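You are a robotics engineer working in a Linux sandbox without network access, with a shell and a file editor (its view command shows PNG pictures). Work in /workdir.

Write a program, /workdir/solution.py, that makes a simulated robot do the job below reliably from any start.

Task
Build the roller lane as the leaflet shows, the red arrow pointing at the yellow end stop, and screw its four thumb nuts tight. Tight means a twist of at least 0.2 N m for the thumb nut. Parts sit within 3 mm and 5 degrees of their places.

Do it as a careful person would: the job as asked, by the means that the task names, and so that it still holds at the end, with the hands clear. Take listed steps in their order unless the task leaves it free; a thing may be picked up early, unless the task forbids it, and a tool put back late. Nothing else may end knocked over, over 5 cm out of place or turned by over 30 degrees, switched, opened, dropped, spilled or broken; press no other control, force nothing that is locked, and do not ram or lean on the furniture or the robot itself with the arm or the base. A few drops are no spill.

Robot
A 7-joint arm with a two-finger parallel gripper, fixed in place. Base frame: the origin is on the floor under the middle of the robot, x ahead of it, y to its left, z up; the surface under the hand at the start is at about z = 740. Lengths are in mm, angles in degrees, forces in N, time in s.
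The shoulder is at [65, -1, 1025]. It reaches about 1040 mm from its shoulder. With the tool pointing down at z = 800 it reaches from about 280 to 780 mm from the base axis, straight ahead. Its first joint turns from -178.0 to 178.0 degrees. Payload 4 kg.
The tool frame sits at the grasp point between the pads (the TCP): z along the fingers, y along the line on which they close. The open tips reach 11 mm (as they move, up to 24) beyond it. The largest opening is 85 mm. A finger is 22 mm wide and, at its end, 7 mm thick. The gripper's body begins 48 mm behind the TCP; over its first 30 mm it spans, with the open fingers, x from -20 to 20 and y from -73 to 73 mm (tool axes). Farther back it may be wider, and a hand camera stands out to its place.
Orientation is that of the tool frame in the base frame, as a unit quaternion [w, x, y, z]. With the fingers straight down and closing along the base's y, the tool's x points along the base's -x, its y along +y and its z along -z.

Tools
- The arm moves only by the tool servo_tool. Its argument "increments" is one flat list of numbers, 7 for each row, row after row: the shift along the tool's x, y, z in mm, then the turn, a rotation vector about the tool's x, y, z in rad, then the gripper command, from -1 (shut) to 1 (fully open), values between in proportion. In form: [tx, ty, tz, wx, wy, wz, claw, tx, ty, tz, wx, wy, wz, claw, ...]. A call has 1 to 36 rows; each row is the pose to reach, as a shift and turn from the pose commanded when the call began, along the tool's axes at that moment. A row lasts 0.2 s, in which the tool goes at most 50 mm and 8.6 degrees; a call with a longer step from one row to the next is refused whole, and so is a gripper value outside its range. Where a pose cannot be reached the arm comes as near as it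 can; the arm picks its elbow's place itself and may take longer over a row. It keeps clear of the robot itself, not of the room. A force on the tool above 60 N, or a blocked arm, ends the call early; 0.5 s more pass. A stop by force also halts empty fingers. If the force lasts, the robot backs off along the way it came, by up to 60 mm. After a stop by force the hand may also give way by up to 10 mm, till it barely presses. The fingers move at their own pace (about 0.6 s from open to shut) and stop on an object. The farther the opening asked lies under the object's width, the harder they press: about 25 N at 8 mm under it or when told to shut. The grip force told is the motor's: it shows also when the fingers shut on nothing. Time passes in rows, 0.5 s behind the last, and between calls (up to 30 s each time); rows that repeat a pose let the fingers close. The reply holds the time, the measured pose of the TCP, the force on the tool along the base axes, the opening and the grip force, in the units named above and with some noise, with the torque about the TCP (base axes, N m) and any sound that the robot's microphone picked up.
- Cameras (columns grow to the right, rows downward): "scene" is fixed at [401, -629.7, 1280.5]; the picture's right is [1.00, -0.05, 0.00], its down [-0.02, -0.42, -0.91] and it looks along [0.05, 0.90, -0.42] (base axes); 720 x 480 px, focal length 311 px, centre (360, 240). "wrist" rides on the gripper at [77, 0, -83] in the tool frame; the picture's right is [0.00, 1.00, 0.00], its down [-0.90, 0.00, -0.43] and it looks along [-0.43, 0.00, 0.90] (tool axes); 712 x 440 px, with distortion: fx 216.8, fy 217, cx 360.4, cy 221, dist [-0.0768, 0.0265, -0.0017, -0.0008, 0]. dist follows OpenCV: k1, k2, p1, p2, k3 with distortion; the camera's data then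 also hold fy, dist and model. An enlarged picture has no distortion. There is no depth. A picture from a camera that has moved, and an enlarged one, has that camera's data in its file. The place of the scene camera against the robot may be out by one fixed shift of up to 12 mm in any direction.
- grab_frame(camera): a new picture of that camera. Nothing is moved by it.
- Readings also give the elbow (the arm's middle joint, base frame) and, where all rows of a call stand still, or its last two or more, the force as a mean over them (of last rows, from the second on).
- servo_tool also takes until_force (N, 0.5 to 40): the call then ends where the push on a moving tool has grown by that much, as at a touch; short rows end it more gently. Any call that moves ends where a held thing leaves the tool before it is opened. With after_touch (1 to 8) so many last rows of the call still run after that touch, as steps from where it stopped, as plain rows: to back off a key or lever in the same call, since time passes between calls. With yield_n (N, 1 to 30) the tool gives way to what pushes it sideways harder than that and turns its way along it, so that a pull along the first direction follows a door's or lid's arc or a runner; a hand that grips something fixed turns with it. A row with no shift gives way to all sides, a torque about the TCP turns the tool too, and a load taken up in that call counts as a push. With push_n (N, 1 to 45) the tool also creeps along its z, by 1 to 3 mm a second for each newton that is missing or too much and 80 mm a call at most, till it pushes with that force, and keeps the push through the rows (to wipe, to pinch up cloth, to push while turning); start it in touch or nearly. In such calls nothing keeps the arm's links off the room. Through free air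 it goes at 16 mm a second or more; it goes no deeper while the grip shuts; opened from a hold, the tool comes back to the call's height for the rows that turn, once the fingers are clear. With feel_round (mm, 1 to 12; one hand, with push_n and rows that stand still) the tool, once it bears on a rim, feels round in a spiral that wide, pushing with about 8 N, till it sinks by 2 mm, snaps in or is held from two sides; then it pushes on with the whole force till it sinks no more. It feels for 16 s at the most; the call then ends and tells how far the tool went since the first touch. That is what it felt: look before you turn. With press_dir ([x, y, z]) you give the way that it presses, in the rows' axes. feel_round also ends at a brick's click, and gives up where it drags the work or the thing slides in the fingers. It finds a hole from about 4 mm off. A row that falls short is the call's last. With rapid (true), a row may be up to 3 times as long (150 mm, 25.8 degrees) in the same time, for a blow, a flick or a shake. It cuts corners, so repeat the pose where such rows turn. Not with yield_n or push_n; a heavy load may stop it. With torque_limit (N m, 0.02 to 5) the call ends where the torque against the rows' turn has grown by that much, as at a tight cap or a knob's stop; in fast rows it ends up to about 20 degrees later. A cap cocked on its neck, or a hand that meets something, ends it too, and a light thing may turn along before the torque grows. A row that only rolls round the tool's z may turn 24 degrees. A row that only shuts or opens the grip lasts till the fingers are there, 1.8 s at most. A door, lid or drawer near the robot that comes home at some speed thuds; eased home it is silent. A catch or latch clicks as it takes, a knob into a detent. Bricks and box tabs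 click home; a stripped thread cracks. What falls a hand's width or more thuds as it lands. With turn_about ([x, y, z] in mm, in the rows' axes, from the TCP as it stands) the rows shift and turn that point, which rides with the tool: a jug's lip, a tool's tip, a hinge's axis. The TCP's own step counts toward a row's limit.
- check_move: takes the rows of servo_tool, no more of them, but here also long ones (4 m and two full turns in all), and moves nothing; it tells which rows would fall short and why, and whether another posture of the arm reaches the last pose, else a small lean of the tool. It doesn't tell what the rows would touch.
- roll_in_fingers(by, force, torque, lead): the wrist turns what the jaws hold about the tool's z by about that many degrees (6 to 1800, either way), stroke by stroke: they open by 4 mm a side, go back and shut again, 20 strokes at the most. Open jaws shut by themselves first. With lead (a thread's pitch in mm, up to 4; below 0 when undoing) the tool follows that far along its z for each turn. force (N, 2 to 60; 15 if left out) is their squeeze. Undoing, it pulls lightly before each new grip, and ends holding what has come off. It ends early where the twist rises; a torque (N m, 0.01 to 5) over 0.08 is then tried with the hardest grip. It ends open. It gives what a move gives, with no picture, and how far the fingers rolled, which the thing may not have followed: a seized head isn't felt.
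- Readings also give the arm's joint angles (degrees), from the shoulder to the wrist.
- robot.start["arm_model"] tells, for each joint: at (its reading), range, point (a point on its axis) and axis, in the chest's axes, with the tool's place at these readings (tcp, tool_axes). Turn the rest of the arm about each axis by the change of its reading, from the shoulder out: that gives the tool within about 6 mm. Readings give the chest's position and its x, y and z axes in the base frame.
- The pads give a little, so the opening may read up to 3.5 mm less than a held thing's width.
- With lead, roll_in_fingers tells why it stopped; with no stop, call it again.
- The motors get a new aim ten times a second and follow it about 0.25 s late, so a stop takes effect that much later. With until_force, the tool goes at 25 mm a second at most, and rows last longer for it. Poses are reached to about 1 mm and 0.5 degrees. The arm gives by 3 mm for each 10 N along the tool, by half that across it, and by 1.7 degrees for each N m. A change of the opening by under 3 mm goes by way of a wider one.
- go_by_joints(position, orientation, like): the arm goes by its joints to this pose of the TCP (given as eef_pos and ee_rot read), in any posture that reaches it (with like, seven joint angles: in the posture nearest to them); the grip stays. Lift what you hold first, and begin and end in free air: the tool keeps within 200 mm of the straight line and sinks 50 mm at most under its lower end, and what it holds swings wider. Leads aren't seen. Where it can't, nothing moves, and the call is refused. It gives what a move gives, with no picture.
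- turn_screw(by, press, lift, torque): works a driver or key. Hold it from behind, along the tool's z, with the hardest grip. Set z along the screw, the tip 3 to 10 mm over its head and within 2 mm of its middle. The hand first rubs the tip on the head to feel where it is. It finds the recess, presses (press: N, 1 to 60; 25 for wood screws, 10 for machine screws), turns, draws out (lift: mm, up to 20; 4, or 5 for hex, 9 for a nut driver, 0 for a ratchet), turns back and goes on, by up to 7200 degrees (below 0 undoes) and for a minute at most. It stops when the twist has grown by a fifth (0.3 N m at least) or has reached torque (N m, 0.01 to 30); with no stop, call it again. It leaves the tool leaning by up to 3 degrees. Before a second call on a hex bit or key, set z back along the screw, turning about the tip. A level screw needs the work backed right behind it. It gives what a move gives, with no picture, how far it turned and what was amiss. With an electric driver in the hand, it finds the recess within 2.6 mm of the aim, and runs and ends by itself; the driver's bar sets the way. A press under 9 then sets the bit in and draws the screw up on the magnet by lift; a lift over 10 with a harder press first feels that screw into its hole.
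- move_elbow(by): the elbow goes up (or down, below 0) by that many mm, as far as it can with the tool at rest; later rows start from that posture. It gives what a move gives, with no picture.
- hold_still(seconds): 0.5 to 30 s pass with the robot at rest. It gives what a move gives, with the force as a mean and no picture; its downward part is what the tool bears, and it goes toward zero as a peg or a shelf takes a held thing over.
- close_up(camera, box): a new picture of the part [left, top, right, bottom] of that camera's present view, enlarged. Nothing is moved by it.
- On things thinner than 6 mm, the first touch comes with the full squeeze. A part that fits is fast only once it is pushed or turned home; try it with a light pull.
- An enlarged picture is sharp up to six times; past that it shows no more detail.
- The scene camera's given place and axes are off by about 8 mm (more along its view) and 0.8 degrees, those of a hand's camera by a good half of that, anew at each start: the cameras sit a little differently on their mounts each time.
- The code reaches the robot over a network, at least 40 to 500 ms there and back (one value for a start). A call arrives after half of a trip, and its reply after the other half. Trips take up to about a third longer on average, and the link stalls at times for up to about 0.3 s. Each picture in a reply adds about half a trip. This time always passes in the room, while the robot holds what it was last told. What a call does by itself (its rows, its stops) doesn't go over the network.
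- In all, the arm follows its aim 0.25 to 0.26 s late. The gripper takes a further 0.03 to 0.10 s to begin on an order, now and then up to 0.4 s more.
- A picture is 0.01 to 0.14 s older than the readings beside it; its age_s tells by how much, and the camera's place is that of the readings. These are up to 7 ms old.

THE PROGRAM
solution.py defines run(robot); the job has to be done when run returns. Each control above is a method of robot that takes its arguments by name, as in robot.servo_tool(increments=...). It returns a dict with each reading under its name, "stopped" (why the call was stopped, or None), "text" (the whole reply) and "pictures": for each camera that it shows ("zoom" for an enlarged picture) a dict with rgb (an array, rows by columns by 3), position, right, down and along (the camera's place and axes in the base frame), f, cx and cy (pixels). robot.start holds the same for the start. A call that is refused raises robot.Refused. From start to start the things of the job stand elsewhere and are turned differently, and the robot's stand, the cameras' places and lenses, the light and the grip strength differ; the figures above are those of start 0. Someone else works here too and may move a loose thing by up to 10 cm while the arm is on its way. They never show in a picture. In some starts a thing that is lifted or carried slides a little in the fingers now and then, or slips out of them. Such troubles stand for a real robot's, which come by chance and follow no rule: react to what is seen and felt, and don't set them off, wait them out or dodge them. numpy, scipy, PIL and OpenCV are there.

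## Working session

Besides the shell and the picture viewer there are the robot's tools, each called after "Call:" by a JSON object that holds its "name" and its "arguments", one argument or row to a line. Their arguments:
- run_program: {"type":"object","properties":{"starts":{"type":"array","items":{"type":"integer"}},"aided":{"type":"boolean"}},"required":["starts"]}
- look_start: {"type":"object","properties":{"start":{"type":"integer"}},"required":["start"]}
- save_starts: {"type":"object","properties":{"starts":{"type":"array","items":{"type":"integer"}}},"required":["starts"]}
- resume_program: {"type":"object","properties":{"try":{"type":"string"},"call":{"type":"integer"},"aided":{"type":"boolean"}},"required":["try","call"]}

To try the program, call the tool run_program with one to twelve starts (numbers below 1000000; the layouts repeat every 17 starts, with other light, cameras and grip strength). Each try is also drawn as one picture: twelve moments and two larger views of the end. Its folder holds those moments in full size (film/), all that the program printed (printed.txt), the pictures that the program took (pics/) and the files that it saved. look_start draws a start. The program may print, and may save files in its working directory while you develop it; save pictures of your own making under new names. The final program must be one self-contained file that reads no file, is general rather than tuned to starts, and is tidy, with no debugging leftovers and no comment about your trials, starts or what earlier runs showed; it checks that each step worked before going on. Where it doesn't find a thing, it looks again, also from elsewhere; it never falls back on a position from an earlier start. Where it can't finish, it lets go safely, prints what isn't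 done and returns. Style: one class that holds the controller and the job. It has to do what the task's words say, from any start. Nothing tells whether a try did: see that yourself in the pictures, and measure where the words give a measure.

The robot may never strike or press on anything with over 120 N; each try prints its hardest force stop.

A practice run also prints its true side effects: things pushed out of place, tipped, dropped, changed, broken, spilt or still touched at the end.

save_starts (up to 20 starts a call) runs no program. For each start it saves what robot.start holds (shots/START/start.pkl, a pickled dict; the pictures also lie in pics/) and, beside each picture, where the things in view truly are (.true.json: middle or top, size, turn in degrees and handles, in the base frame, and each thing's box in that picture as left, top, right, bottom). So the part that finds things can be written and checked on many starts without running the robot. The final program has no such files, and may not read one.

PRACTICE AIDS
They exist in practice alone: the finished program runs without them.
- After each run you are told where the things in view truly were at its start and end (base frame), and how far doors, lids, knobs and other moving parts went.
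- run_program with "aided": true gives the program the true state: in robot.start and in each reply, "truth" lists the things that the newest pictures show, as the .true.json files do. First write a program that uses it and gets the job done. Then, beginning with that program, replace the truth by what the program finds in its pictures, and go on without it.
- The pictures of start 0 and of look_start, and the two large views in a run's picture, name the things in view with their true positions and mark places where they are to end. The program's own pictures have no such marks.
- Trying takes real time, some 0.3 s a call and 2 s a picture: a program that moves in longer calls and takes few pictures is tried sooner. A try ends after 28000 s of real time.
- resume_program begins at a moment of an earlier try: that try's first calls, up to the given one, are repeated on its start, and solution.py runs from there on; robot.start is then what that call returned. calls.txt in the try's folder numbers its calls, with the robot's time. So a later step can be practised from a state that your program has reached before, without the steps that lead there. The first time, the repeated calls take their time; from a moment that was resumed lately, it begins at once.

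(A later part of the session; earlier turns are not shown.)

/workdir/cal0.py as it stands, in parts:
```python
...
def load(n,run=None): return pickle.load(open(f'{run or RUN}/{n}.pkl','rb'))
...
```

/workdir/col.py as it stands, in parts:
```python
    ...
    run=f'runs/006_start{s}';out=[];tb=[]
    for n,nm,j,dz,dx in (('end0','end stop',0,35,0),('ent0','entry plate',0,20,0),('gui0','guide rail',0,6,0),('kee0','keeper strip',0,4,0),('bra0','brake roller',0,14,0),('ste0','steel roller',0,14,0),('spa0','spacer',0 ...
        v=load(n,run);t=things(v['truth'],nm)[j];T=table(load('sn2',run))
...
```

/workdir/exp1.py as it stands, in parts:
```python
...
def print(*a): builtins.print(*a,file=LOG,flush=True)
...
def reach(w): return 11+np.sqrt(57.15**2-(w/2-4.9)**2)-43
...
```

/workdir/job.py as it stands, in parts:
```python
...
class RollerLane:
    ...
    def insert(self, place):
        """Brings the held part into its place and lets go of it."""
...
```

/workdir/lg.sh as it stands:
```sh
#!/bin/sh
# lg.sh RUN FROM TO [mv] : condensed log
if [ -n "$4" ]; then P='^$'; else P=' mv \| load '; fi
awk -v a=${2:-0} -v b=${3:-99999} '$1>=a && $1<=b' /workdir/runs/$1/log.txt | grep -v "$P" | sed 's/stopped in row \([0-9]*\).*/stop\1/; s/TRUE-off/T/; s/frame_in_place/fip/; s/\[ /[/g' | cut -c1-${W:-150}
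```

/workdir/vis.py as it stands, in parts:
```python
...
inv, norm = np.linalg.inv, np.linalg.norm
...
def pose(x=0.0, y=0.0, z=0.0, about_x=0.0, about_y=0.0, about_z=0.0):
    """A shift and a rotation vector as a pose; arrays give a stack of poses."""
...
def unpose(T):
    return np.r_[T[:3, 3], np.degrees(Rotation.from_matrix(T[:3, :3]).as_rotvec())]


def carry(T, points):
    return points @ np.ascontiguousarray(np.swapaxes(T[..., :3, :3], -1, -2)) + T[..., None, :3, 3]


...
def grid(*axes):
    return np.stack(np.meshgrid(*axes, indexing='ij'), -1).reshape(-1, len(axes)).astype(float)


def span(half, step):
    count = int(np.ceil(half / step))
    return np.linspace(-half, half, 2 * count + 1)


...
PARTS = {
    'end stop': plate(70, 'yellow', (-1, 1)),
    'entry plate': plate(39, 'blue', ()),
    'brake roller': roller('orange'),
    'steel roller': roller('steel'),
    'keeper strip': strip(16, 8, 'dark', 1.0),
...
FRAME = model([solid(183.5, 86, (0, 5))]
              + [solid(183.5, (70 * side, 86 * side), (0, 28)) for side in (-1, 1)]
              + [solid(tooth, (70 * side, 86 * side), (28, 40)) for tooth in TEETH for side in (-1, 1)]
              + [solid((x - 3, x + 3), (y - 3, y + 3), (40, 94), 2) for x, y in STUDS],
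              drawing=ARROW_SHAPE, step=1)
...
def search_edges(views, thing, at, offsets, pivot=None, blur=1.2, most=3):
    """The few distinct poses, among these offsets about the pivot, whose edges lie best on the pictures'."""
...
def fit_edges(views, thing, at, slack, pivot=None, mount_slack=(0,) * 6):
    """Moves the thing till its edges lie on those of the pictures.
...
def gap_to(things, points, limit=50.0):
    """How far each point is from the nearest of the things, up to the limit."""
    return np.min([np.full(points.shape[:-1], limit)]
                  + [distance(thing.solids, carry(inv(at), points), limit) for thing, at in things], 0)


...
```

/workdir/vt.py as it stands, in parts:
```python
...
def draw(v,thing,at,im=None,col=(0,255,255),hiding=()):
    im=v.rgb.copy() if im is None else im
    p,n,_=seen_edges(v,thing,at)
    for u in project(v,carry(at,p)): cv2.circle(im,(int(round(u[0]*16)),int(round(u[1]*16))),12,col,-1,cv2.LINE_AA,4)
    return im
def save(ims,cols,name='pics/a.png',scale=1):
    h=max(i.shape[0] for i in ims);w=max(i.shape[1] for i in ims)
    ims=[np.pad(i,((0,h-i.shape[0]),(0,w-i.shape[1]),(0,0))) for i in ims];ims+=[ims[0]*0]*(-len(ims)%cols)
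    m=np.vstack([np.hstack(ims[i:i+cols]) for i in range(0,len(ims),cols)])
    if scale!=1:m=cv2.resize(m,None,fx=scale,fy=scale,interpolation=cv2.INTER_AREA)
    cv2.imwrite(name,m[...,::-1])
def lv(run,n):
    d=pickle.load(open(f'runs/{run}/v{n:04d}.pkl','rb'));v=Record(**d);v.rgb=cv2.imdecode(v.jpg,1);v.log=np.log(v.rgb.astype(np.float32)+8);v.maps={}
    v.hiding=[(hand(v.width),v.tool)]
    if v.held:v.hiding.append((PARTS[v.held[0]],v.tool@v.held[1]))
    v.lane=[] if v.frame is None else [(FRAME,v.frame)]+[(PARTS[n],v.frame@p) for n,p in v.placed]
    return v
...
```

```bash
cd /workdir && grep -E "NEWPOS|PICK guide|plan|calibrate" runs/012_start108/log.txt | cut -c1-170 | awk 'NR<60' | grep -vE "plan \(" | head -30; ls shots | tr '\n' ' '; cat vt.py; sed -n 330,604p vis.py
```

```text
64 calibrate True 0.7344482259585216 [-2.9 0.1 1.8 0.4 0.8 -0.4] [0.49 0.15 0.68] [477.7 367.4 739.5 0. 0. -44.4] ([477.0, 367.0, 787.0], -44.0)
713 PICK guide rail call 412
764 PICK guide rail call 442
782 PICK guide rail call 457
801 PICK guide rail call 470
821 PICK guide rail call 484
842 PICK guide rail call 498
861 PICK guide rail call 511
880 PICK guide rail call 524
899 PICK guide rail call 537
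918 PICK guide rail call 550
941 PICK guide rail call 566
961 PICK guide rail call 580
980 PICK guide rail call 593
0 1 10 11 12 13 14 15 16 2 3 4 5 6 7 8 9 from vis import *
import pickle,time,sys,glob
np.set_printoptions(precision=2,suppress=True,linewidth=200)
S=[17,20,22,23,25,28,31,33]
def toolpose(p,q):
    T=np.eye(4);T[:3,3]=p;T[:3,:3]=Rotation.from_quat(np.roll(q,-1)).as_matrix();return T
def mk(v,corr=np.eye(4),bias=np.zeros(3),mat=None):
    T=np.eye(4);T[:3,:3]=Rotation.from_matrix(np.c_[v['right'],v['down'],v['along']]).as_matrix();T[:3,3]=v['position']-bias
    rgb=v['rgb'];tool=toolpose(v['tcp'],v['rot']) if 'tcp' in v else None
    return Record(rgb=rgb,log=np.log(rgb.astype(np.float32)+8),raw=T,pose=T@corr,f=float(v['f']),centre=np.float32([v['cx'],v['cy']]),size=np.array(rgb.shape[1::-1]),maps={},mat=mat,tool=tool,hiding=[(hand(v['width']),tool)] if tool is not None else [],truth=v.get('truth'),width=v.get('width'))
def ld(run,n,**k): return mk(pickle.load(open(f'{run}/{n}.pkl','rb')),**k)
def th(v,name):
    t=v.truth;t=t['things'] if isinstance(t,dict) else t
    return [x for x in t if x['name']==name]
def draw(v,thing,at,im=None,col=(0,255,255),hiding=()):
    im=v.rgb.copy() if im is None else im
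    p,n,_=seen_edges(v,thing,at)
    for u in project(v,carry(at,p)): cv2.circle(im,(int(round(u[0]*16)),int(round(u[1]*16))),12,col,-1,cv2.LINE_AA,4)
    return im
def save(ims,cols,name='pics/a.png',scale=1):
    h=max(i.shape[0] for i in ims);w=max(i.shape[1] for i in ims)
    ims=[np.pad(i,((0,h-i.shape[0]),(0,w-i.shape[1]),(0,0))) for i in ims];ims+=[ims[0]*0]*(-len(ims)%cols)
    m=np.vstack([np.hstack(ims[i:i+cols]) for i in range(0,len(ims),cols)])
    if scale!=1:m=cv2.resize(m,None,fx=scale,fy=scale,interpolation=cv2.INTER_AREA)
    cv2.imwrite(name,m[...,::-1])
def lv(run,n):
    d=pickle.load(open(f'runs/{run}/v{n:04d}.pkl','rb'));v=Record(**d);v.rgb=cv2.imdecode(v.jpg,1);v.log=np.log(v.rgb.astype(np.float32)+8);v.maps={}
    v.hiding=[(hand(v.width),v.tool)]
    if v.held:v.hiding.append((PARTS[v.held[0]],v.tool@v.held[1]))
    v.lane=[] if v.frame is None else [(FRAME,v.frame)]+[(PARTS[n],v.frame@p) for n,p in v.placed]
    return v
def ids(run): return sorted(int(f[-8:-4]) for f in glob.glob(f'runs/{run}/v*.pkl'))
    return np.median(logs[near], 0)


def colour_map(view, colour):
    """How well each pixel fits the colour, from 0 to 1; the mat gives the white balance."""
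    if colour not in view.maps:
        r, light, b = cv2.split(cv2.GaussianBlur(logarithm(view), (0, 0), 0.7) - view.mat)
        a, b = r - light - 0.13, b - light + 0.14
        vivid, hue, cold = np.hypot(a, b), np.degrees(np.arctan2(b, a)), (b - a) / np.sqrt(2)

        def tint(middle, half, least):
            return ramp(abs((hue - middle + 180) % 360 - 180), half + 8, half) * ramp(vivid, 0.7 * least, least)

        def grey(least, most):
            return (ramp(cold, 0.14, 0.07) * ramp(vivid, 0.32, 0.2)
                    * ramp(light, least - 0.25, least) * ramp(light, most + 0.25, most))

        view.maps[colour] = {
            'red': lambda: tint(-2, 18, 0.45),
            'orange': lambda: tint(-48, 14, 1.0),
            'yellow': lambda: tint(-82, 10, 0.55),
            'green': lambda: tint(-150, 25, 0.35),
            'blue': lambda: tint(128, 25, 0.42),
            'mat': lambda: tint(133, 30, 0.11) * ramp(vivid, 0.42, 0.3),
            'steel': lambda: grey(-0.6, 3),
            'dark': lambda: grey(-1.1, 0.3),
            'white': lambda: grey(0.45, 3),
        }[colour]().astype(np.float32)
    return view.maps[colour]


def find_bench(views, table):
    """The bench's outline as half planes, from the largest stretch of mat in the pictures."""
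    spots = grid(span(1200, 10), span(1200, 10), [table])
    mat = np.max([lookup(colour_map(view, 'mat'), project(view, spots)) for view in views], 0) > 0.6
    mat = cv2.morphologyEx(mat.reshape(241, 241).astype(np.uint8), cv2.MORPH_OPEN, np.ones((4, 4)))
    _, patches = cv2.connectedComponents(cv2.dilate(mat, np.ones((9, 9))))
    patches = (patches * mat).ravel()
    if not patches.any():
        return np.array([[0, 0, -100.0]])
    return ConvexHull(spots[patches == np.bincount(patches)[1:].argmax() + 1, :2]).equations


def off_bench(bench, spots):
    """How far the spots lie outside the bench; below 0 on it."""
    return (spots[..., :2] @ bench[:, :2].T + bench[:, 2]).max(-1)


def colour_share(view, colour, poses, points):
    pixels = project(view, carry(poses.astype(np.float32), points.astype(np.float32)))
    return lookup(colour_map(view, colour), pixels).mean(-1)


def colour_score(view, thing, poses):
    """How much of the thing's colour lies on it and not around it, for each pose."""
    around = np.array([colour_share(view, thing.colour, poses, points) for points in thing.around])
    return colour_share(view, thing.colour, poses, thing.inside) - (around.max(0) + around.mean(0)) / 2


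def edge_strength(view, pixels, normals, blur):
    """The contrast across edges with these normals, from 0 to 1."""
    blur = 2 ** max(-0.5, round(2 * np.log2(blur)) / 2)
    if blur not in view.maps:
        rgb = view.rgb.astype(np.float32)
        smooth = cv2.GaussianBlur(rgb, (0, 0), blur)
        gain = np.float32(2.5 * max(blur, 1.5) / 8) / (cv2.GaussianBlur(rgb, (0, 0), 4 * blur + 4) + 25)
        gx, gy = gain * cv2.Sobel(smooth, -1, 1, 0), gain * cv2.Sobel(smooth, -1, 0, 1)
        view.maps[blur] = np.dstack([(gx * gx).mean(2), (gx * gy).mean(2), (gy * gy).mean(2)])
    xx, xy, yy = np.moveaxis(lookup(view.maps[blur], pixels), -1, 0)
    nx, ny = normals[..., 0], normals[..., 1]
    across = np.clip(nx * nx * xx + 2 * nx * ny * xy + ny * ny * yy, 0, xx + yy)
    contrast = np.maximum(np.sqrt(across) - np.sqrt(xx + yy - across), 0)
    return contrast / (contrast + 0.12)


def seen_edges(view, thing, at):
    """Points of the thing's edges that the picture shows, their normals in it, and its pixels per mm."""
    eye = (inv(at) @ view.pose)[:3, 3]
    edges = outline(thing, eye, thing.step)
    pixels = project(view, carry(at, edges[:, :3]))
    along = project(view, carry(at, edges[:, :3] + edges[:, 3:])) - pixels
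    length = norm(along, axis=1)
    keep = (pixels > 4).all(1) & (pixels < view.size - 5).all(1) & (length > 0.2 * np.median(length))
    points, normals = edges[keep, :3], along[keep, ::-1] * (1, -1) / length[keep, None]
    rays = points[:, None] + np.geomspace(0.004, 0.9, 48)[:, None] * (eye - points)[:, None]
    for other, where in [(thing, at), *view.hiding]:
        free = distance(other.solids, carry(inv(where) @ at, rays)).min(1, initial=np.inf) > -0.15
        points, normals, rays = points[free], normals[free], rays[free]
    return points, normals, view.f / norm(eye)


def sights_of(views, thing, at):
    """The pictures that show some of the thing, each with the edges it shows."""
    sights = [(view, *seen_edges(view, thing, at)) for view in views]
    return [sight for sight in sights if len(sight[1]) >= 12]


def search_edges(views, thing, at, offsets, pivot=None, blur=1.2, most=3):
    """The few distinct poses, among these offsets about the pivot, whose edges lie best on the pictures'."""
    pivot = at if pivot is None else pivot
    poses = pivot @ pose(*offsets.T) @ (inv(pivot) @ at)
    sights = sights_of(views, thing, at)
    if not sights:
        return [at]
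    score, marks = -0.02 * norm(offsets / (abs(offsets).max(0) + 1e-9), axis=1), []
    for view, points, normals, scale in sights:
        few = slice(None, None, len(points) // 200 + 1)
        pixels = project(view, carry(poses.astype(np.float32), points[few].astype(np.float32)))
        score += edge_strength(view, pixels, normals[few].astype(np.float32), blur * scale).mean(1) / len(sights)
        marks.append(pixels[:, ::8] / scale)
    marks, found = np.hstack(marks), []
    while len(found) < most and score.max() > -1:
        k = score.argmax()
        found.append(poses[k])
        score[norm(marks - marks[k], axis=2).mean(1) < 2.5 * blur] = -1
    return found


def fit_edges(views, thing, at, slack, pivot=None, mount_slack=(0,) * 6):
    """Moves the thing till its edges lie on those of the pictures.

    slack says how far it may be off along and about the pivot's axes, mount_slack the same of the camera.
    Returns its pose, the mean contrast on its edges and the camera's correction.
    """
    pivot = at if pivot is None else pivot
    lever, slack = inv(pivot) @ at, np.r_[slack, mount_slack].astype(float)
    free, offset = np.flatnonzero(slack), np.zeros(12)
    sights = sights_of(views, thing, at)
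    if not sights:
        return at, 0.0, np.eye(4)
    nudges, taps = np.vstack([np.zeros(12), 0.1 * np.eye(12)[free]]), np.linspace(-2.5, 2.5, 17)
    for width in np.geomspace(1.3, 0.35, 24):
        places, mounts = (pose(*part.T) for part in np.hsplit(offset + nudges, 2))
        stiffness = np.diag(0.5 / slack[free] ** 2)
        pull, contrast = -stiffness @ offset[free], []
        for view, points, normals, scale in sights:
            seen_as = view.pose @ inv(view.pose @ mounts) @ pivot @ places @ lever
            pixels = project(view, carry(seen_as, points))
            slope = ((pixels[1:] - pixels[0]) * normals).sum(-1).T / 0.1 / scale
            steps = taps * max(width, 1 / scale)
            probes = pixels[0][:, None] + steps[:, None] * scale * normals[:, None]
            strength = edge_strength(view, probes, normals[:, None], 0.2 * scale)
            weight = strength ** 4 / (1.3 - strength) ** 2 * np.exp(-taps ** 2 / 2)
            miss = weight @ steps / (weight.sum(1) + 1e-9)
            trust = (strength * np.exp(-taps ** 2 / 4)).max(1) ** 2
            stiffness += (slope.T * trust) @ slope
            pull += slope.T @ (trust * miss)
            contrast.append(strength[:, 5:12].max(1))
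        offset[free] += np.linalg.solve(stiffness, pull)
    return pivot @ pose(*offset[:6]) @ lever, float(np.concatenate(contrast).mean()), pose(*offset[6:])


def silhouette(view, things):
    """1 where the picture shows one of the things, else 0."""
    mask = np.zeros(view.size[::-1], np.float32)
    for thing, at in things:
        for pixels in project(view, carry(at, corners_of(thing, 0))).reshape(-1, 8, 2):
            cv2.fillConvexPoly(mask, cv2.convexHull(pixels.clip(-9999, 9999).astype(np.int32)), 1)
    return mask


def candidates(view, thing, cells, known=(), most=8):
    """Poses in these 20 mm cells at which the picture shows the thing's colour and shape, with scores."""
    step = 4 if thing.radius > 30 else 2.5
    image = colour_map(view, thing.colour) * (1 - silhouette(view, known))
    spots = (cells[:, None] + grid(*[np.arange(-10, 10, step)] * 2, thing.rests[:1])).reshape(-1, 3)
    core = thing.inside[np.argsort(norm(thing.inside[:, :2], axis=1))[:4]]
    spots = spots[sum(lookup(image, project(view, spots + point)) for point in core) > 1.2]
    if not len(spots):
        return []
    turn = np.clip(np.degrees(14 / max(thing.radius, 1)), 4, 15)
    turns = np.arange(0, 360 if thing is ARROW else 180, turn) if thing.radius else np.zeros(1)
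    scores = np.array([colour_score(view, thing, pose(*spots.T, 0, 0, angle)) for angle in turns])
    best, angles = scores.max(0), turns[scores.argmax(0)]
    found = []
    while len(found) < most and best.max() > 0.2:
        k = best.argmax()
        at = pose(*spots[k], 0, 0, angles[k])
        closer = at @ pose(*grid(span(step, step / 3), span(step, step / 3), [0], [0], [0],
                                 span(turn * bool(thing.radius), turn / 4)).T)
        score = colour_score(view, thing, closer)
        top = score > score.max() - 0.02
        at = at @ pose(*np.mean([unpose(inv(at) @ T) for T in closer[top]], 0))
        found.append((float(score.max()), at))
        best[covers(thing, at, spots)] = 0
    return found


def gap_to(things, points, limit=50.0):
    """How far each point is from the nearest of the things, up to the limit."""
    return np.min([np.full(points.shape[:-1], limit)]
                  + [distance(thing.solids, carry(inv(at), points), limit) for thing, at in things], 0)


def overlaps(thing, at, things):
    """Whether much of the thing at that pose would lie inside one of those others."""
    return (gap_to(things, carry(at, thing.inside * (0.6, 0.5, 1))) < 3).mean() > 0.4


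def covers(thing, at, points):
    """Whether another such thing at these points would overlap the one at that pose."""
    q = carry(inv(at), points)
    return np.hypot(np.maximum(abs(q[..., 0]) - 1.5 * thing.radius, 0), q[..., 1]) < 16


def at_height(view, at, z):
    """The pose moved along the camera's line of sight to that height."""
    eye, at = view.pose[:3, 3], at.copy()
    at[:3, 3] = eye + (at[:3, 3] - eye) * (z - eye[2]) / (at[2, 3] - eye[2])
    return at


def locate(views, thing, at, table, along, across, turn, blur=1.2):
    """The exact resting pose of a thing that the first picture shows about there, with its contrast and colour.

    A long thing is sought so many mm along and across itself and so many degrees round.
    """
    step, long = 1.5 * blur, bool(thing.radius)
    offsets = grid(span(along if long else across, step), span(across, step), [0], [0], [0],
                   span(turn * long, 60 * step / max(thing.radius, 1)))
    found = []
    for rest in thing.rests:
        for guess in search_edges(views, thing, at_height(views[0], at, table + rest), offsets, blur=blur, most=2):
            fit, contrast, _ = fit_edges(views, thing, guess, [2, 2, 0, 0, 0, long])
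            colour = float(np.mean([colour_score(view, thing, fit) for view in views]))
            found.append(Record(at=fit, contrast=contrast, colour=colour, score=contrast + 0.15 * colour))
    return max(found, key=lambda f: f.score)


def corners_of(thing, margin):
    """The corners of the boxes round the thing's solids, or round its drawing, widened by the margin."""
    solids = thing.solids or [solid(thing.radius, thing.radius, (0, thing.drawing[0, 2]))]
    return np.vstack([middle + (half + (margin, margin, 0)) * grid(*[(-1, 1)] * 3) for middle, half, _ in solids])


def hidden(camera, thing, at, things):
    """The share of the thing that those others hide from a camera at that pose."""
    points = carry(at, thing.inside)[:, None]
    rays = points + np.linspace(0, 0.9, 56)[:, None] * (camera[:3, 3] - points)
    return (gap_to(things, rays, 3.0).min(1) < 2).mean()


def in_sight(view, thing, at):
    pixels = project(view, carry(at, thing.inside))
    return ((pixels > 0) & (pixels < view.size)).all() and hidden(view.pose, thing, at, view.hiding) < 0.3


def witnesses(view, views, thing, at):
    """Cut-outs of the thing from this picture and from the two sharpest that were taken elsewhere."""
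    chosen = [view]
    for other in sorted(views, key=lambda v: norm(v.pose[:3, 3] - at[:3, 3]) ** 1.5 / v.f):
        if len(chosen) < 3 and all(other.tool is not v.tool for v in chosen) and in_sight(other, thing, at):
            chosen.append(other)
    return [cut_out(v, carry(at, corners_of(thing, 20 + thing.radius / 2))) for v in chosen]


def sightings(views, thing, cells, known, wanted):
    """Where the pictures show such a thing beside the known ones, the likeliest first."""
    guesses = []
    for view in views:
        guesses += [(colour, at, view) for colour, at in candidates(view, thing, cells, known)
                    if colour > 0.3 and in_sight(view, thing, at)]
        view.maps.clear()
    tried, found = [], []
    for colour, at, view in sorted(guesses, key=lambda guess: -guess[0]):
        if sum(seen.score > 0.95 for seen in found) >= wanted:
            break
        if sum(weight * covers(thing, other, at[None, :3, 3])[0] for other, weight in tried) < 3:
            seen = locate(witnesses(view, views, thing, at), thing, at, cells[0, 2], 40, 6, 4, 1.6)
            seen.score += 0.3 * colour
            tried.append((at, 1 + 2 * (seen.score > 0.9)))
            rivals = [other for other in found if covers(thing, other.at, seen.at[None, :3, 3])[0]]
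            if all(seen.score > other.score for other in rivals):
                found = [other for other in found if not any(other is rival for rival in rivals)] + [seen]
    return sorted(found, key=lambda seen: -seen.score)
```

```bash
cd /workdir && ls shots/6 shots/6/pics; python - <<'E'
import json,glob,numpy as np
from vis import *
for s in range(17):
    T={}
    for f in glob.glob(f'shots/{s}/pics/*.true.json'):
        d=json.load(open(f));d=d['things'] if isinstance(d,dict) else d
        for x in d: T[(x['name'],tuple(x.get('centre',x.get('top',[0]))))]=x
    fr=[x for x in T.values() if x['name']=='lane frame'][0]
    F=pose(*fr['centre'][:2],740,about_z=fr['yaw'])
    out=[]
    for x in T.values():
        if x['name'] in PARTS:
            c=carry(inv(F),np.array(x['centre'],float)[None])[0]
            th=PARTS[x['name']];yaw=x.get('yaw',0)+(90 if th.form in('plate','roller') else 0)
            at=pose(*x['centre'][:2],745,about_z=yaw)
            pts=carry(at,grid(span(th.radius,10) if th.radius else [0],[0],[0]))
            g=gap_to([(FRAME,F)],pts,300).min()-th.width/2
            if g<75: out.append(f"{x['name'][:5]} gap {g:.0f} at {c.round()} rel {(yaw-fr['yaw']+90)%180-90:.0f}")
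    print(s,len(T),out)
E
W=170 ./lg.sh 012_start108 764 785 mv
```

```text
shots/6:
pics
start.pkl

shots/6/pics:
000_scene.json
000_scene.png
000_scene.true.json
000_wrist.json
000_wrist.png
000_wrist.true.json
0 16 ['steel gap 9 at [287. 116.  20.] rel 15', 'steel gap 45 at [325. -30.  20.] rel 15', 'brake gap 33 at [312.  19.  20.] rel 15', 'steel gap 20 at [300.  67.  20.] rel 15', 'brake gap 43 at [275. 164.  20.] rel 15']
1 16 ['steel gap 44 at [-324.  -69.   20.] rel -13', 'steel gap 11 at [-291.   77.   20.] rel -13', 'brake gap 22 at [-302.   28.   20.] rel -13', 'steel gap 33 at [-313.  -20.   20.] rel -13', 'brake gap 72 at [-335. -118.   20.] rel -13', 'keepe gap 49 at [243.  57.  16.] rel -85', 'space gap 34 at [ 95. 128.  11.] rel 42', 'space gap 44 at [136. 138.  11.] rel -24']
2 16 ['steel gap 49 at [331. -44.  20.] rel -7', 'brake gap 55 at [ 319. -142.   20.] rel -7', 'steel gap 62 at [344.  56.  20.] rel -7', 'steel gap 43 at [325. -92.  20.] rel -7', 'brake gap 56 at [338.   6.  20.] rel -7', 'space gap 63 at [  -7. -157.   11.] rel 82', 'space gap 71 at [-240. -141.   11.] rel -21', 'keepe gap 54 at [-248.   75.   16.] rel 80', 'space gap 65 at [-143. -159.   11.] rel -29']
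3 16 ['steel gap 37 at [-319.  -37.   20.] rel -6', 'steel gap 25 at [-303.  113.   20.] rel -6', 'brake gap 27 at [-309.   63.   20.] rel -6', 'steel gap 32 at [-314.   14.   20.] rel -6', 'brake gap 43 at [-325.  -87.   20.] rel -6', 'space gap 69 at [166. 163.  11.] rel -63']
4 16 ['steel gap 28 at [306. -46.  20.] rel -18', 'brake gap 44 at [322.   1.  20.] rel -18', 'steel gap 60 at [338.  49.  20.] rel -18', 'space gap 31 at [ 39. 125.  11.] rel -42', 'space gap 26 at [ 150. -120.   11.] rel -75', 'keepe gap 29 at [-223.   22.   16.] rel -89', 'space gap 48 at [-138. -142.   11.] rel -50', 'space gap 62 at [ -84. -156.   11.] rel 40']
5 16 ['steel gap 26 at [306.  43.  20.] rel 12', 'brake gap 48 at [329. -54.  20.] rel 12', 'steel gap 27 at [285. 141.  20.] rel 12', 'steel gap 36 at [317.  -6.  20.] rel 12', 'brake gap 15 at [296.  92.  20.] rel 12', 'keepe gap 60 at [-251.   21.   16.] rel -90', 'space gap 29 at [ -3. 123.  11.] rel -4', 'space gap 52 at [137. 146.  11.] rel 68']
6 16 ['steel gap 5 at [288.  30.  20.] rel -1', 'steel gap 23 at [ 285. -121.   20.] rel -1', 'brake gap 3 at [286. -70.  20.] rel -1', 'steel gap 35 at [289. 129.  20.] rel -1', 'steel gap 4 at [287. -21.  20.] rel -1', 'brake gap 6 at [289.  80.  20.] rel -1', 'space gap 29 at [ -25. -123.   11.] rel 2', 'guide gap 41 at [-40. 144.   6.] rel -2', 'space gap 38 at [-209. -125.   11.] rel 14']
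7 16 ['steel gap 18 at [300.  40.  20.] rel 7', 'steel gap 46 at [ 319. -108.   20.] rel 7', 'brake gap 31 at [313. -59.  20.] rel 7', 'steel gap 33 at [287. 140.  20.] rel 7', 'steel gap 24 at [306.  -9.  20.] rel 7', 'brake gap 12 at [294.  90.  20.] rel 7', 'space gap 43 at [-186. -137.   11.] rel -83', 'space gap 67 at [-227. -147.   11.] rel -1', 'space gap 24 at [-194.  116.   11.] rel 78']
8 16 ['space gap 22 at [-194. -115.   11.] rel -90', 'keepe gap 39 at [-233.   15.   16.] rel -89', 'space gap 40 at [106. 134.  11.] rel -65']
9 16 ['steel gap 65 at [347.  64.  20.] rel 2', 'steel gap 70 at [352. -85.  20.] rel 2', 'brake gap 69 at [351. -35.  20.] rel 2', 'steel gap 66 at [349.  14.  20.] rel 2', 'brake gap 67 at [345. 114.  20.] rel 2', 'space gap 32 at [-38. 126.  11.] rel 58', 'space gap 39 at [-177. -133.   11.] rel -8', 'space gap 25 at [-217.  -78.   11.] rel -76']
10 16 ['steel gap 24 at [305.  -3.  20.] rel 12', 'brake gap 54 at [ 326. -102.   20.] rel 12', 'steel gap 34 at [315. -53.  20.] rel 12', 'brake gap 14 at [295.  45.  20.] rel 12', 'space gap 56 at [-219.  140.   11.] rel 20', 'space gap 28 at [-199. -119.   11.] rel -70', 'space gap 48 at [-149. -142.   11.] rel 28']
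11 16 ['steel gap 57 at [339.  41.  20.] rel -5', 'steel gap 47 at [ 327. -109.   20.] rel -5', 'brake gap 49 at [332. -59.  20.] rel -5', 'steel gap 53 at [335.  -8.  20.] rel -5', 'brake gap 62 at [344.  91.  20.] rel -5', 'space gap 35 at [ -72. -129.   11.] rel 26', 'space gap 25 at [-110. -119.   11.] rel 32', 'space gap 33 at [-69. 127.  11.] rel -66', 'space gap 61 at [-245. -119.   11.] rel 80']
12 16 ['steel gap 63 at [345.  70.  20.] rel 6', 'brake gap 72 at [354. -29.  20.] rel 6', 'steel gap 68 at [350.  21.  20.] rel 6', 'brake gap 62 at [339. 120.  20.] rel 6', 'space gap 26 at [-166. -120.   11.] rel -49', 'keepe gap 39 at [-233.   -3.   16.] rel 88', 'space gap 61 at [ -69. -155.   11.] rel -9', 'space gap 18 at [ 126. -112.   11.] rel -2']
13 16 ['steel gap 17 at [299.   4.  20.] rel 1', 'steel gap 56 at [ 303. -146.   20.] rel 1', 'brake gap 21 at [302. -96.  20.] rel 1', 'steel gap 20 at [298. 104.  20.] rel 1', 'steel gap 18 at [301. -45.  20.] rel 1', 'brake gap 16 at [298.  54.  20.] rel 1', 'space gap 59 at [-127. -153.   11.] rel -13', 'keepe gap 61 at [-260.   42.   16.] rel 81', 'space gap 50 at [-102.  144.   11.] rel 64', 'space gap 28 at [ 59. 122.  11.] rel 13']
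14 16 ['steel gap 14 at [296.  41.  20.] rel 7', 'steel gap 44 at [ 316. -108.   20.] rel 7', 'brake gap 27 at [309. -58.  20.] rel 7', 'steel gap 32 at [284. 140.  20.] rel 7', 'steel gap 21 at [303.  -9.  20.] rel 7', 'brake gap 9 at [290.  91.  20.] rel 7', 'space gap 49 at [-201.  141.   11.] rel -33', 'space gap 39 at [ 120. -133.   11.] rel 1', 'space gap 53 at [-148.  147.   11.] rel -40', 'space gap 64 at [ 90. 158.  11.] rel 22']
15 16 ['keepe gap 34 at [-235.   39.   16.] rel 80', 'space gap 54 at [-191. -147.   11.] rel -73', 'space gap 35 at [-102. -129.   11.] rel -90']
16 16 ['steel gap 42 at [324.  17.  20.] rel -9', 'steel gap 31 at [ 299. -131.   20.] rel -9', 'brake gap 26 at [307. -81.  20.] rel -9', 'steel gap 71 at [341. 115.  20.] rel -9', 'steel gap 34 at [316. -33.  20.] rel -9', 'brake gap 50 at [332.  66.  20.] rel -9', 'space gap 40 at [-232.  -12.   11.] rel 67', 'space gap 40 at [-231.   58.   11.] rel -9', 'space gap 55 at [-247.  -80.   11.] rel 32']
764 mv 2 [563.6 393.5 952.1] miss [-0.4 0. -0.2 0. -0. 0. ] True F [0.6, -0.7, -0.6] [-0.01, -0.02, 0.02] w 70.5 [48 50 14 48 -1 82 -83]
764 seen 442 4 0.76 T [-41.5 64. -69.5] tilt 0
764 PICK guide rail call 442
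766 mv 3 [581.7 466. 916.3] miss [-1.4 1.3 0.3 -0.3 -0. -0.3] True F [0.4, 0.1, 0.3] [-0.01, 0.0, 0.01] w 70.5 [43 67 10 16 -9 97 -86]
766 locate [444] 0.83 1.00 [548.4 498.6 739.5 134.1] moved [0.6 1.2 0. -0.1] T [-0.2 0.6 0.5] tilt 0
766 plan (0, 0, 0) 59
768 mv 4 [580.3 465.5 811.3] miss [0.1 -0.1 2.5 0.1 0.3 0.1] True F [-0.2, -1.1, 0.0] [0.0, -0.01, 0.01] w 34.4 [44 68 9 34 -9 78 -85]
768 locate [444, 446] 0.84 1.00 [548.3 498.5 739.5 134.1] moved [0. 0.1 0. 0. ] T [-0.2 0.6 0.5] tilt 0
770 mv 1 [580.3 465.5 794.3] miss [0.7 -0. -0.9 -0.3 -0. -0.4] True F [-1.1, -0.2, 0.5] [-0.02, 0.01, 0.0] w 34.4 [44 69 9 34 -9 78 -84]
771 mv 1 [580.3 465.5 794.3] miss [0.9 -0.5 -0.3 0.2 -0.2 0.1] True F [0.3, 0.0, -0.1] [-0.01, -0.02, 0.02] w 34.4 [44 69 9 35 -9 76 -85]
772 mv 1 [580.3 465.5 794.3] miss [0.8 -0.5 -0.1 0.2 -0.2 0.1] True F [0.6, 0.4, -0.4] [-0.01, 0.03, 0.0] w 34.4 [44 69 9 35 -9 76 -85]
772 ! servo_tool stop6
774 mv 6 [580.3 465.5 766.3] miss [-0.5 -1.6 -12. -0.5 -0. 0.1] False F [1.6, 2.7, -1.0] [-0.14, 0.07, 0.04] w 33.6 [44 71 9 34 -9 77 -85]
777 mv 2 [580.3 465.5 811.3] miss [0.2 1.5 -0.1 0.2 0.3 0.1] True F [0.4, 0.3, 0.0] [0.02, 0.0, 0.0] w 34.4 [44 67 9 35 -9 78 -85]
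777 PRINT the fingers did not get the guide rail
779 mv 3 [579.7 464.7 885.5] miss [0. 0.1 -1.9 0.1 0.2 -0. ] True F [0.1, 1.1, 0.5] [-0.02, -0.01, 0.0] w 34.4 [44 65 10 26 -8 89 -86]
779 look_around [550. 499.] ()
782 mv 13 [513. 461.9 979.5] miss [-1.3 0.5 1. 0. 0.3 -0. ] True F [-0.9, -0.7, 0.3] [-0.04, 0.01, -0.03] w 85.1 [41 39 -8 66 6 60 -4]
782 parts 455 0s 262 {'gui': [[549, 499]], 'thu': [[473, 172], [295, 366], [435, 237], [501, 112]]}
782 PICK guide rail call 457
```

```bash
cd /workdir && cat lg.sh; grep -n "PRINT" runs/012_start105/log.txt; awk '/PICK guide/{f=1} f&&n++<75' runs/012_start105/log.txt | cut -c1-175
```

```text
#!/bin/sh
# lg.sh RUN FROM TO [mv] : condensed log
if [ -n "$4" ]; then P='^$'; else P=' mv \| load '; fi
awk -v a=${2:-0} -v b=${3:-99999} '$1>=a && $1<=b' /workdir/runs/$1/log.txt | grep -v "$P" | sed 's/stopped in row \([0-9]*\).*/stop\1/; s/TRUE-off/T/; s/frame_in_place/fip/; s/\[ /[/g' | cut -c1-${W:-150}
420:676 PRINT the guide rail does not go in
767:1632 PRINT The lane is built and its four nuts are tight.
614 PICK guide rail call 387
616 mv 7 [545.7 220.2 928.5] miss [-1.1 -0.2 -0.5 0.2 0.1 0. ] True F [-0.3, -0.6, -0.7] [-0.01, 0.0, 0.01] w 70.3 [ 27 36 4 79 -3 66 -16]
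616 locate [389] 0.84 1.00 [500. 214.3 751.7 6.5] moved [-0.1 -0.6 0. -0. ] TRUE-off [0.1 0.7 0.3] tilt 0
616 plan (180, 0, 0) 1
619 mv 4 [545.7 219.5 823.5] miss [ 0.4 0.7 -0.1 0.2 -0.2 0.1] True F [-0.4, 0.1, 0.2] [-0.02, 0.01, 0.0] w 33.9 [ 26 43 4 86 -4 51 -15]
619 locate [389, 391] 0.83 1.00 [499.8 214.2 751.7 6.5] moved [-0.2 -0.1 0. -0. ] TRUE-off [0.3 0.8 0.3] tilt 0
620 mv 2 [545.5 219.4 806.5] miss [ 0.7 -0.1 0.2 -0.3 -0. 0.1] True F [-1.4, -0.2, -0.1] [-0.01, -0.05, 0.01] w 33.9 [ 27 45 4 86 -3 49 -15]
622 mv 6 [545.5 219.4 778.5] miss [-0.4 0.2 0.3 0.2 -0.1 0.1] True F [0.4, -0.8, 0.5] [0.01, 0.02, 0.04] w 33.9 [ 26 47 3 88 -4 45 -15]
625 mv 4 [545.2 219.3 823.3] miss [ 0.6 0.1 -0.2 0.1 -0. 0. ] True F [0.8, 0.0, 0.1] [0.03, -0.03, 0.0] w 21.9 [ 26 43 4 86 -3 51 -15]
630 mv 16 [ 384.2 -214.1 891.3] miss [ 0.9 -0.2 -1.3 -0.1 0.1 -0.1] True F [0.6, -0.1, -0.4] [-0.03, 0.01, 0.01] w 21.9 [ -9 24 34 111 -17 50 -40]
630 frame_in_place 397 True 0.70 [0.1 0.3 0.2]
631 mv 1 [ 384.2 -214.1 873.3] miss [-1. 0.5 -0.6 0. 0. 0.3] True F [0.6, -0.1, -1.0] [-0.02, -0.05, -0.02] w 21.9 [-10 26 33 113 -19 46 -38]
631 hold 399 0.79 TRUE-off [ 0.4 0.2 -4.3] tilt 4 w 21.9
632 mv 1 [ 384.2 -214.1 865.3] miss [-0.7 -0.8 0.5 0.1 0.1 0. ] True F [0.0, 3.4, -1.4] [-0.08, -0.03, 0.0] w 21.9 [-10 27 32 114 -20 45 -38]
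634 mv 1 [ 384.2 -214.1 865.3] miss [-0.9 -0.1 0.6 0.1 0.1 0. ] True F [1.2, 2.3, -1.5] [-0.08, 0.01, -0.13] w 21.9 [-10 27 32 114 -20 44 -38]
634 mv 1 [ 384.2 -214.1 865.3] miss [-0.9 -0.6 0.7 0.1 0.1 0. ] True F [0.1, 5.0, -1.5] [-0.09, -0.01, -0.06] w 21.9 [-10 27 32 114 -20 45 -38]
636 mv 1 [ 384.2 -214.1 865.3] miss [-1. -0.1 0.1 0.2 0.2 0. ] True F [0.9, 4.7, -2.4] [-0.2, -0.03, -0.12] w 21.9 [-10 27 32 114 -20 45 -38]
637 load [ 0.67 5.19 -2.68 -0.18 0. -0.11]
639 mv 4 [ 384.2 -214.1 855.3] miss [-0.1 -0.2 -1.7 -0.2 -0.8 0. ] True F [1.6, 6.5, -0.7] [0.18, -0.03, -0.31] w 21.9 [-12 28 31 114 -21 45 -36]
640 load [ 1.52 5.52 -0.32 0.19 -0.06 -0.3 ]
640 jiggle 19.0 1.3
647 mv 30 [ 384.2 -214.1 855.3] miss [-0.1 0.7 -0.9 -0. -0.6 0.2] True F [1.4, 6.2, -0.2] [0.19, -0.05, -0.21] w 21.9 [-12 28 31 114 -21 44 -36]
648 mv 1 [ 384.2 -214.1 855.3] miss [ 0. 0.2 -1.3 -0. -0.5 0. ] True F [1.0, 5.5, -0.5] [0.1, -0.04, -0.1] w 21.9 [-11 28 31 114 -21 44 -36]
649 load [ 0.59 5.14 -0.87 0.1 -0.01 -0.12]
649 jiggle 19.0 1.9
656 mv 30 [ 384.2 -214.1 855.3] miss [ 0. 0.6 -0.6 -0. -0.6 0.1] True F [1.5, 6.8, -0.6] [0.24, -0.04, -0.25] w 21.9 [-12 28 31 114 -21 44 -36]
657 mv 1 [ 384.2 -214.1 855.3] miss [ 0. 0.6 -0.6 -0. -0.6 0.1] True F [1.8, 6.9, -1.5] [0.21, -0.12, -0.24] w 21.9 [-12 28 31 114 -21 44 -36]
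658 load [ 1.65 5.6 -0.75 0.24 -0.07 -0.26]
658 jiggle 19.0 2.6
665 mv 30 [ 384.2 -214.1 855.3] miss [ 0.1 0.2 -1. 0.2 -0.5 0. ] True F [1.5, 4.6, -0.9] [0.19, -0.05, -0.17] w 21.9 [-12 28 31 114 -21 44 -36]
666 mv 1 [ 384.2 -214.1 855.3] miss [ 0.1 0.3 -1. 0.2 -0.5 0. ] True F [1.7, 4.7, -0.7] [0.22, -0.06, -0.18] w 21.9 [-12 28 31 114 -21 44 -36]
667 load [ 1.05 3.96 -0.55 0.18 -0.04 -0.16]
667 jiggle 19.0 3.4
674 mv 30 [ 384.2 -214.1 855.3] miss [-0.1 0.5 -0.9 -0.1 -0.2 0.1] True F [0.6, 6.4, -0.9] [-0.01, -0.04, -0.16] w 21.9 [-11 28 31 114 -20 44 -37]
675 mv 1 [ 384.2 -214.1 855.3] miss [ 0. 0.5 -0.9 -0.2 -0.3 0.1] True F [0.4, 5.7, -2.0] [-0.03, -0.04, -0.13] w 21.9 [-11 28 31 114 -21 44 -37]
676 load [ 0.88 5.3 -1.65 -0.02 -0.03 -0.18]
676 PRINT the guide rail does not go in
678 mv 2 [ 384.2 -214.1 888.3] miss [ 3.1 0.1 -1.5 -0.1 -0.1 -0.1] True F [0.2, -0.2, -1.2] [-0.01, -0.01, 0.06] w 21.9 [-10 24 33 111 -17 49 -39]
682 mv 16 [545.1 219.4 808.3] miss [-1.4 -0.9 -0.5 0.3 -0.1 -0. ] True F [-0.5, 0.4, -0.6] [-0.06, 0.0, -0.01] w 21.9 [ 26 44 4 87 -4 49 -14]
682 ! servo_tool stopped in row 13: the force on the tool changed by as much as was ask []
685 mv 12 [545.1 219.4 775.3] miss [ 0.2 -0.4 -4.4 0.3 -0.7 0.2] False F [0.9, 0.3, 1.1] [-0.02, 0.22, 0.0] w 21.9 [ 26 48 4 87 -4 46 -14]
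688 mv 4 [545.2 219.8 886.1] miss [-0.1 0.1 -1.1 0.1 0.1 -0. ] True F [0.0, 0.5, -0.5] [-0.03, 0.0, -0.01] w 30.1 [ 26 39 4 81 -4 61 -15]
688 look_around [500. 215.] ()
690 mv 4 [453.4 192.8 979.7] miss [-0.5 0.5 1.2 0.1 0.1 -0.1] True F [0.9, -0.1, 0.0] [-0.03, 0.01, 0.02] w 84.8 [ 25 12 -1 109 0 44 0]
690 parts 425 0s 239 {'gui': [[494, 267], [500, 214]], 'thu': [[324, -87], [333, -175], [321, -339], [293, -269]]}
690 PICK guide rail call 427
692 mv 4 [545.5 219.4 928.5] miss [ 0.1 -0.7 0.2 -0.3 -0.4 -0. ] True F [0.6, -0.9, -0.1] [0.02, 0.04, 0.04] w 69.9 [ 26 36 4 78 -2 67 -16]
692 locate [429] 0.84 1.00 [498.9 214.2 751.7 6.4] moved [-0.9 0.1 0. -0.1] TRUE-off [0.2 0.8 0.3] tilt 0
692 plan (180, 0, 0) 1
695 mv 4 [544.6 219.4 823.5] miss [-0.8 -0.4 -0.1 0.2 -0.1 -0.2] True F [0.2, 0.1, 0.1] [0.02, 0.05, -0.03] w 34.1 [ 26 43 3 86 -3 51 -15]
695 locate [429, 431] 0.83 1.00 [499. 214.4 751.7 6.4] moved [0.1 0.2 0. 0. ] TRUE-off [0.1 0.6 0.3] tilt 0
696 mv 2 [544.7 219.6 806.5] miss [ 0.6 -0.2 -0.4 0.2 0. -0.2] True F [-0.2, 0.1, 0.5] [0.01, -0.03, 0.0] w 34.1 [ 26 45 3 87 -3 49 -15]
698 mv 6 [544.7 219.6 778.5] miss [ 0.4 0.1 0.6 -0.1 0.1 0.3] True F [0.0, 0.4, 0.0] [0.02, 0.02, 0.01] w 34.1 [ 26 47 3 88 -3 45 -16]
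701 mv 4 [545. 219.5 823.1] miss [-0.1 0.8 0.2 -0. 0. 0.1] True F [0.5, 1.5, -1.0] [0.0, -0.07, 0.0] w 21.9 [ 26 43 3 86 -3 51 -16]
706 mv 16 [ 384.2 -214.9 891.1] miss [ 0.2 0.4 -0.4 -0.2 0.2 0.2] True F [-0.3, 0.2, -2.0] [-0.02, -0.01, -0.02] w 21.9 [ -9 24 33 112 -17 49 -40]
706 frame_in_place 437 True 0.68 [0.1 0.6 0.2]
707 mv 1 [ 384.2 -214.9 873.1] miss [-0.1 0.4 -0.3 0.1 -0.1 0. ] True F [-0.1, 0.4, -0.5] [-0.01, 0.02, 0.01] w 21.9 [-10 26 32 113 -19 46 -38]
707 hold 439 0.80 TRUE-off [ 0.6 0.3 -0. ] tilt 0 w 21.9
708 mv 1 [ 384.2 -214.9 865.1] miss [-0.3 0.1 -0.4 0.1 -0.1 0. ] True F [0.5, 0.2, -0.4] [-0.06, -0.02, 0.01] w 21.9 [-11 27 32 114 -20 45 -38]
710 load [-0.13 -0.1 -0.48 -0.04 -0.02 -0.03]
711 mv 4 [ 384.2 -214.9 855.1] miss [-0.2 0.2 -0.1 0.1 -0.1 0. ] True F [0.8, 0.3, 0.3] [-0.04, 0.01, -0.02] w 21.9 [-11 28 31 114 -21 43 -37]
712 load [ 0.1 0. -1.11 -0.04 0.01 -0.03]
712 lowered [19.] [-0.2 0. 19.4 0.1 0.1 -0. ] 3s
714 mv 6 [ 384.2 -214.9 840.1] miss [-1.1 -0.2 -0.2 0.1 -0.1 0. ] True F [-0.4, 0.1, -1.6] [0.0, 0.02, -0.01] w 21.9 [-12 30 30 115 -22 41 -36]
716 load [ 0.21 -0.05 -0.9 -0.01 -0.01 0.02]
716 lowered [4.] [-1. 0.3 4.5 0.1 0.1 -0. ] 3s
716 ! servo_tool stopped in row 4: the force on the tool changed by as much as was aske []
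717 mv 3 [ 384.2 -214.9 833.6] miss [-0.8 -0.1 -2.7 0. 0. 0. ] False F [-0.8, 0.1, 1.7] [0.15, 0.0, 0.04] w 21.9 [-12 30 29 115 -22 40 -35]
718 load [-0.12 -0.12 -0.03 -0.04 0.03 -0.01]
718 lowered [0] [-0.8 0.3 0.2 0.2 0. -0. ] 3s
721 mv 3 [ 384.3 -214.1 861.3] miss [-0.2 -0.6 -0.4 0.2 -0. 0. ] True F [0.9, 0.6, 0.6] [0.06, -0.02, -0.03] w 30.1 [-11 27 31 114 -20 44 -38]
723 mv 3 [ 384.7 -214. 901.6] miss [ 0.3 -0.2 0.3 0. -0. 0. ] True F [0.6, 0.0, -0.9] [0.01, 0.0, -0.02] w 70.4 [ -9 23 34 111 -16 51 -41]
724 mv 2 [ 384.8 -214.2 951.4] miss [ 0.2 -0.9 0.6 0. -0. 0. ] True F [-0.4, -0.1, -1.3] [-0.01, -0.01, 0.03] w 70.4 [ -7 19 35 106 -12 59 -44]
724 seen 452 4 0.74 TRUE-off [0.5 0.1 0.3] tilt 0
724 PICK guide rail call 452
```

```bash
cd /workdir && cat b7.py | head -60; cat > /tmp/h.py <<'E'
import sys;sys.path.insert(0,'/workdir')
from vt import *
v=lv('012_start105',399);thing=PARTS[v.held[0]];at=v.tool@v.held[1];pads=v.tool@pose(z=reach(v.width)-6);v.hiding=v.hiding[:1]
offsets = grid(span(7, 1), [0], span(7, 1), [0], span(4, 1), [0]);ims=[draw(v,thing,at)]
for guess in [at] + search_edges([v], thing, at, offsets, pads, 0.7):
    found, contrast, _ = fit_edges([v], thing, guess, [1, 0.3, 2, 0, 1, 0.1], pads)
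    slide = unpose(inv(pads) @ found @ inv(at) @ pads) * (1, 0, 1, 0, 1, 0)
    print(round(contrast,3),slide,contrast - norm(slide * (0.025, 0, 0.012, 0, 0.02, 0)));ims.append(draw(v,thing,found))
save(ims[:4],2,'/tmp/m.png')
E
python /tmp/h.py
```

```text
from lane import *
import pickle,re,sys,vt
np.set_printoptions(precision=1,suppress=True)
class R:
    start=pickle.load(open('shots/3/start.pkl','rb'));Refused=KeyError
def mid(thing,at):
    lo=np.min([m-h for m,h,_ in thing.solids],0);hi=np.max([m+h for m,h,_ in thing.solids],0);return carry(at,((lo+hi)/2)[None])[0]
n=0
for r in sys.argv[1:]:
  for l in open(f'runs/{r}/log.txt'):
    m=re.match(r'\d+ hold (\d+)',l)
    if not m:continue
    v=vt.lv(r,int(m[1]));me=RollerLane(R);name,at=v.held;me.tool=v.tool;me.width=v.width
    w=v.tool@at;up=(inv(v.tool)@w)[:3,2];pitch=-np.degrees(np.arctan2(up[0],-up[2]))
    pads=v.tool@pose(about_y=-pitch)
    if abs(pads[2,2])<.99:pitch=-pitch
    me.held=Record(name=name,thing=PARTS[name],at=at,pitch=pitch);me.look_at=lambda *a:v;me.measure_hold();n+=1
    c=mid(PARTS[name],w);T=[x for x in vt.th(v,name) if norm(x['centre']-c)<20]
    true=w[:3,:3].T@(T[0]['centre']-c) if T else np.zeros(3);d=unpose(inv(at)@me.held.at);dm=w[:3,:3].T@(mid(PARTS[name],v.tool@me.held.at)-c)
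    if norm(d)>.1 or norm(true)>2.4:print(r,m[1],name,round(pitch),'applied',dm,round(d[4],1),'true',true if T else None)
print(n)
0.791 [ 0.27  0.    1.01  0.    1.91 -0.  ] 0.7499666947007968
0.799 [ 0.19  0.    2.65  0.    3.32 -0.  ] 0.7250332645782812
0.794 [ 0.39 -0.    3.52  0.    3.5  -0.  ] 0.7112095006436127
0.791 [ 0.36  0.    1.14 -0.    1.82 -0.  ] 0.7507590075499663
```

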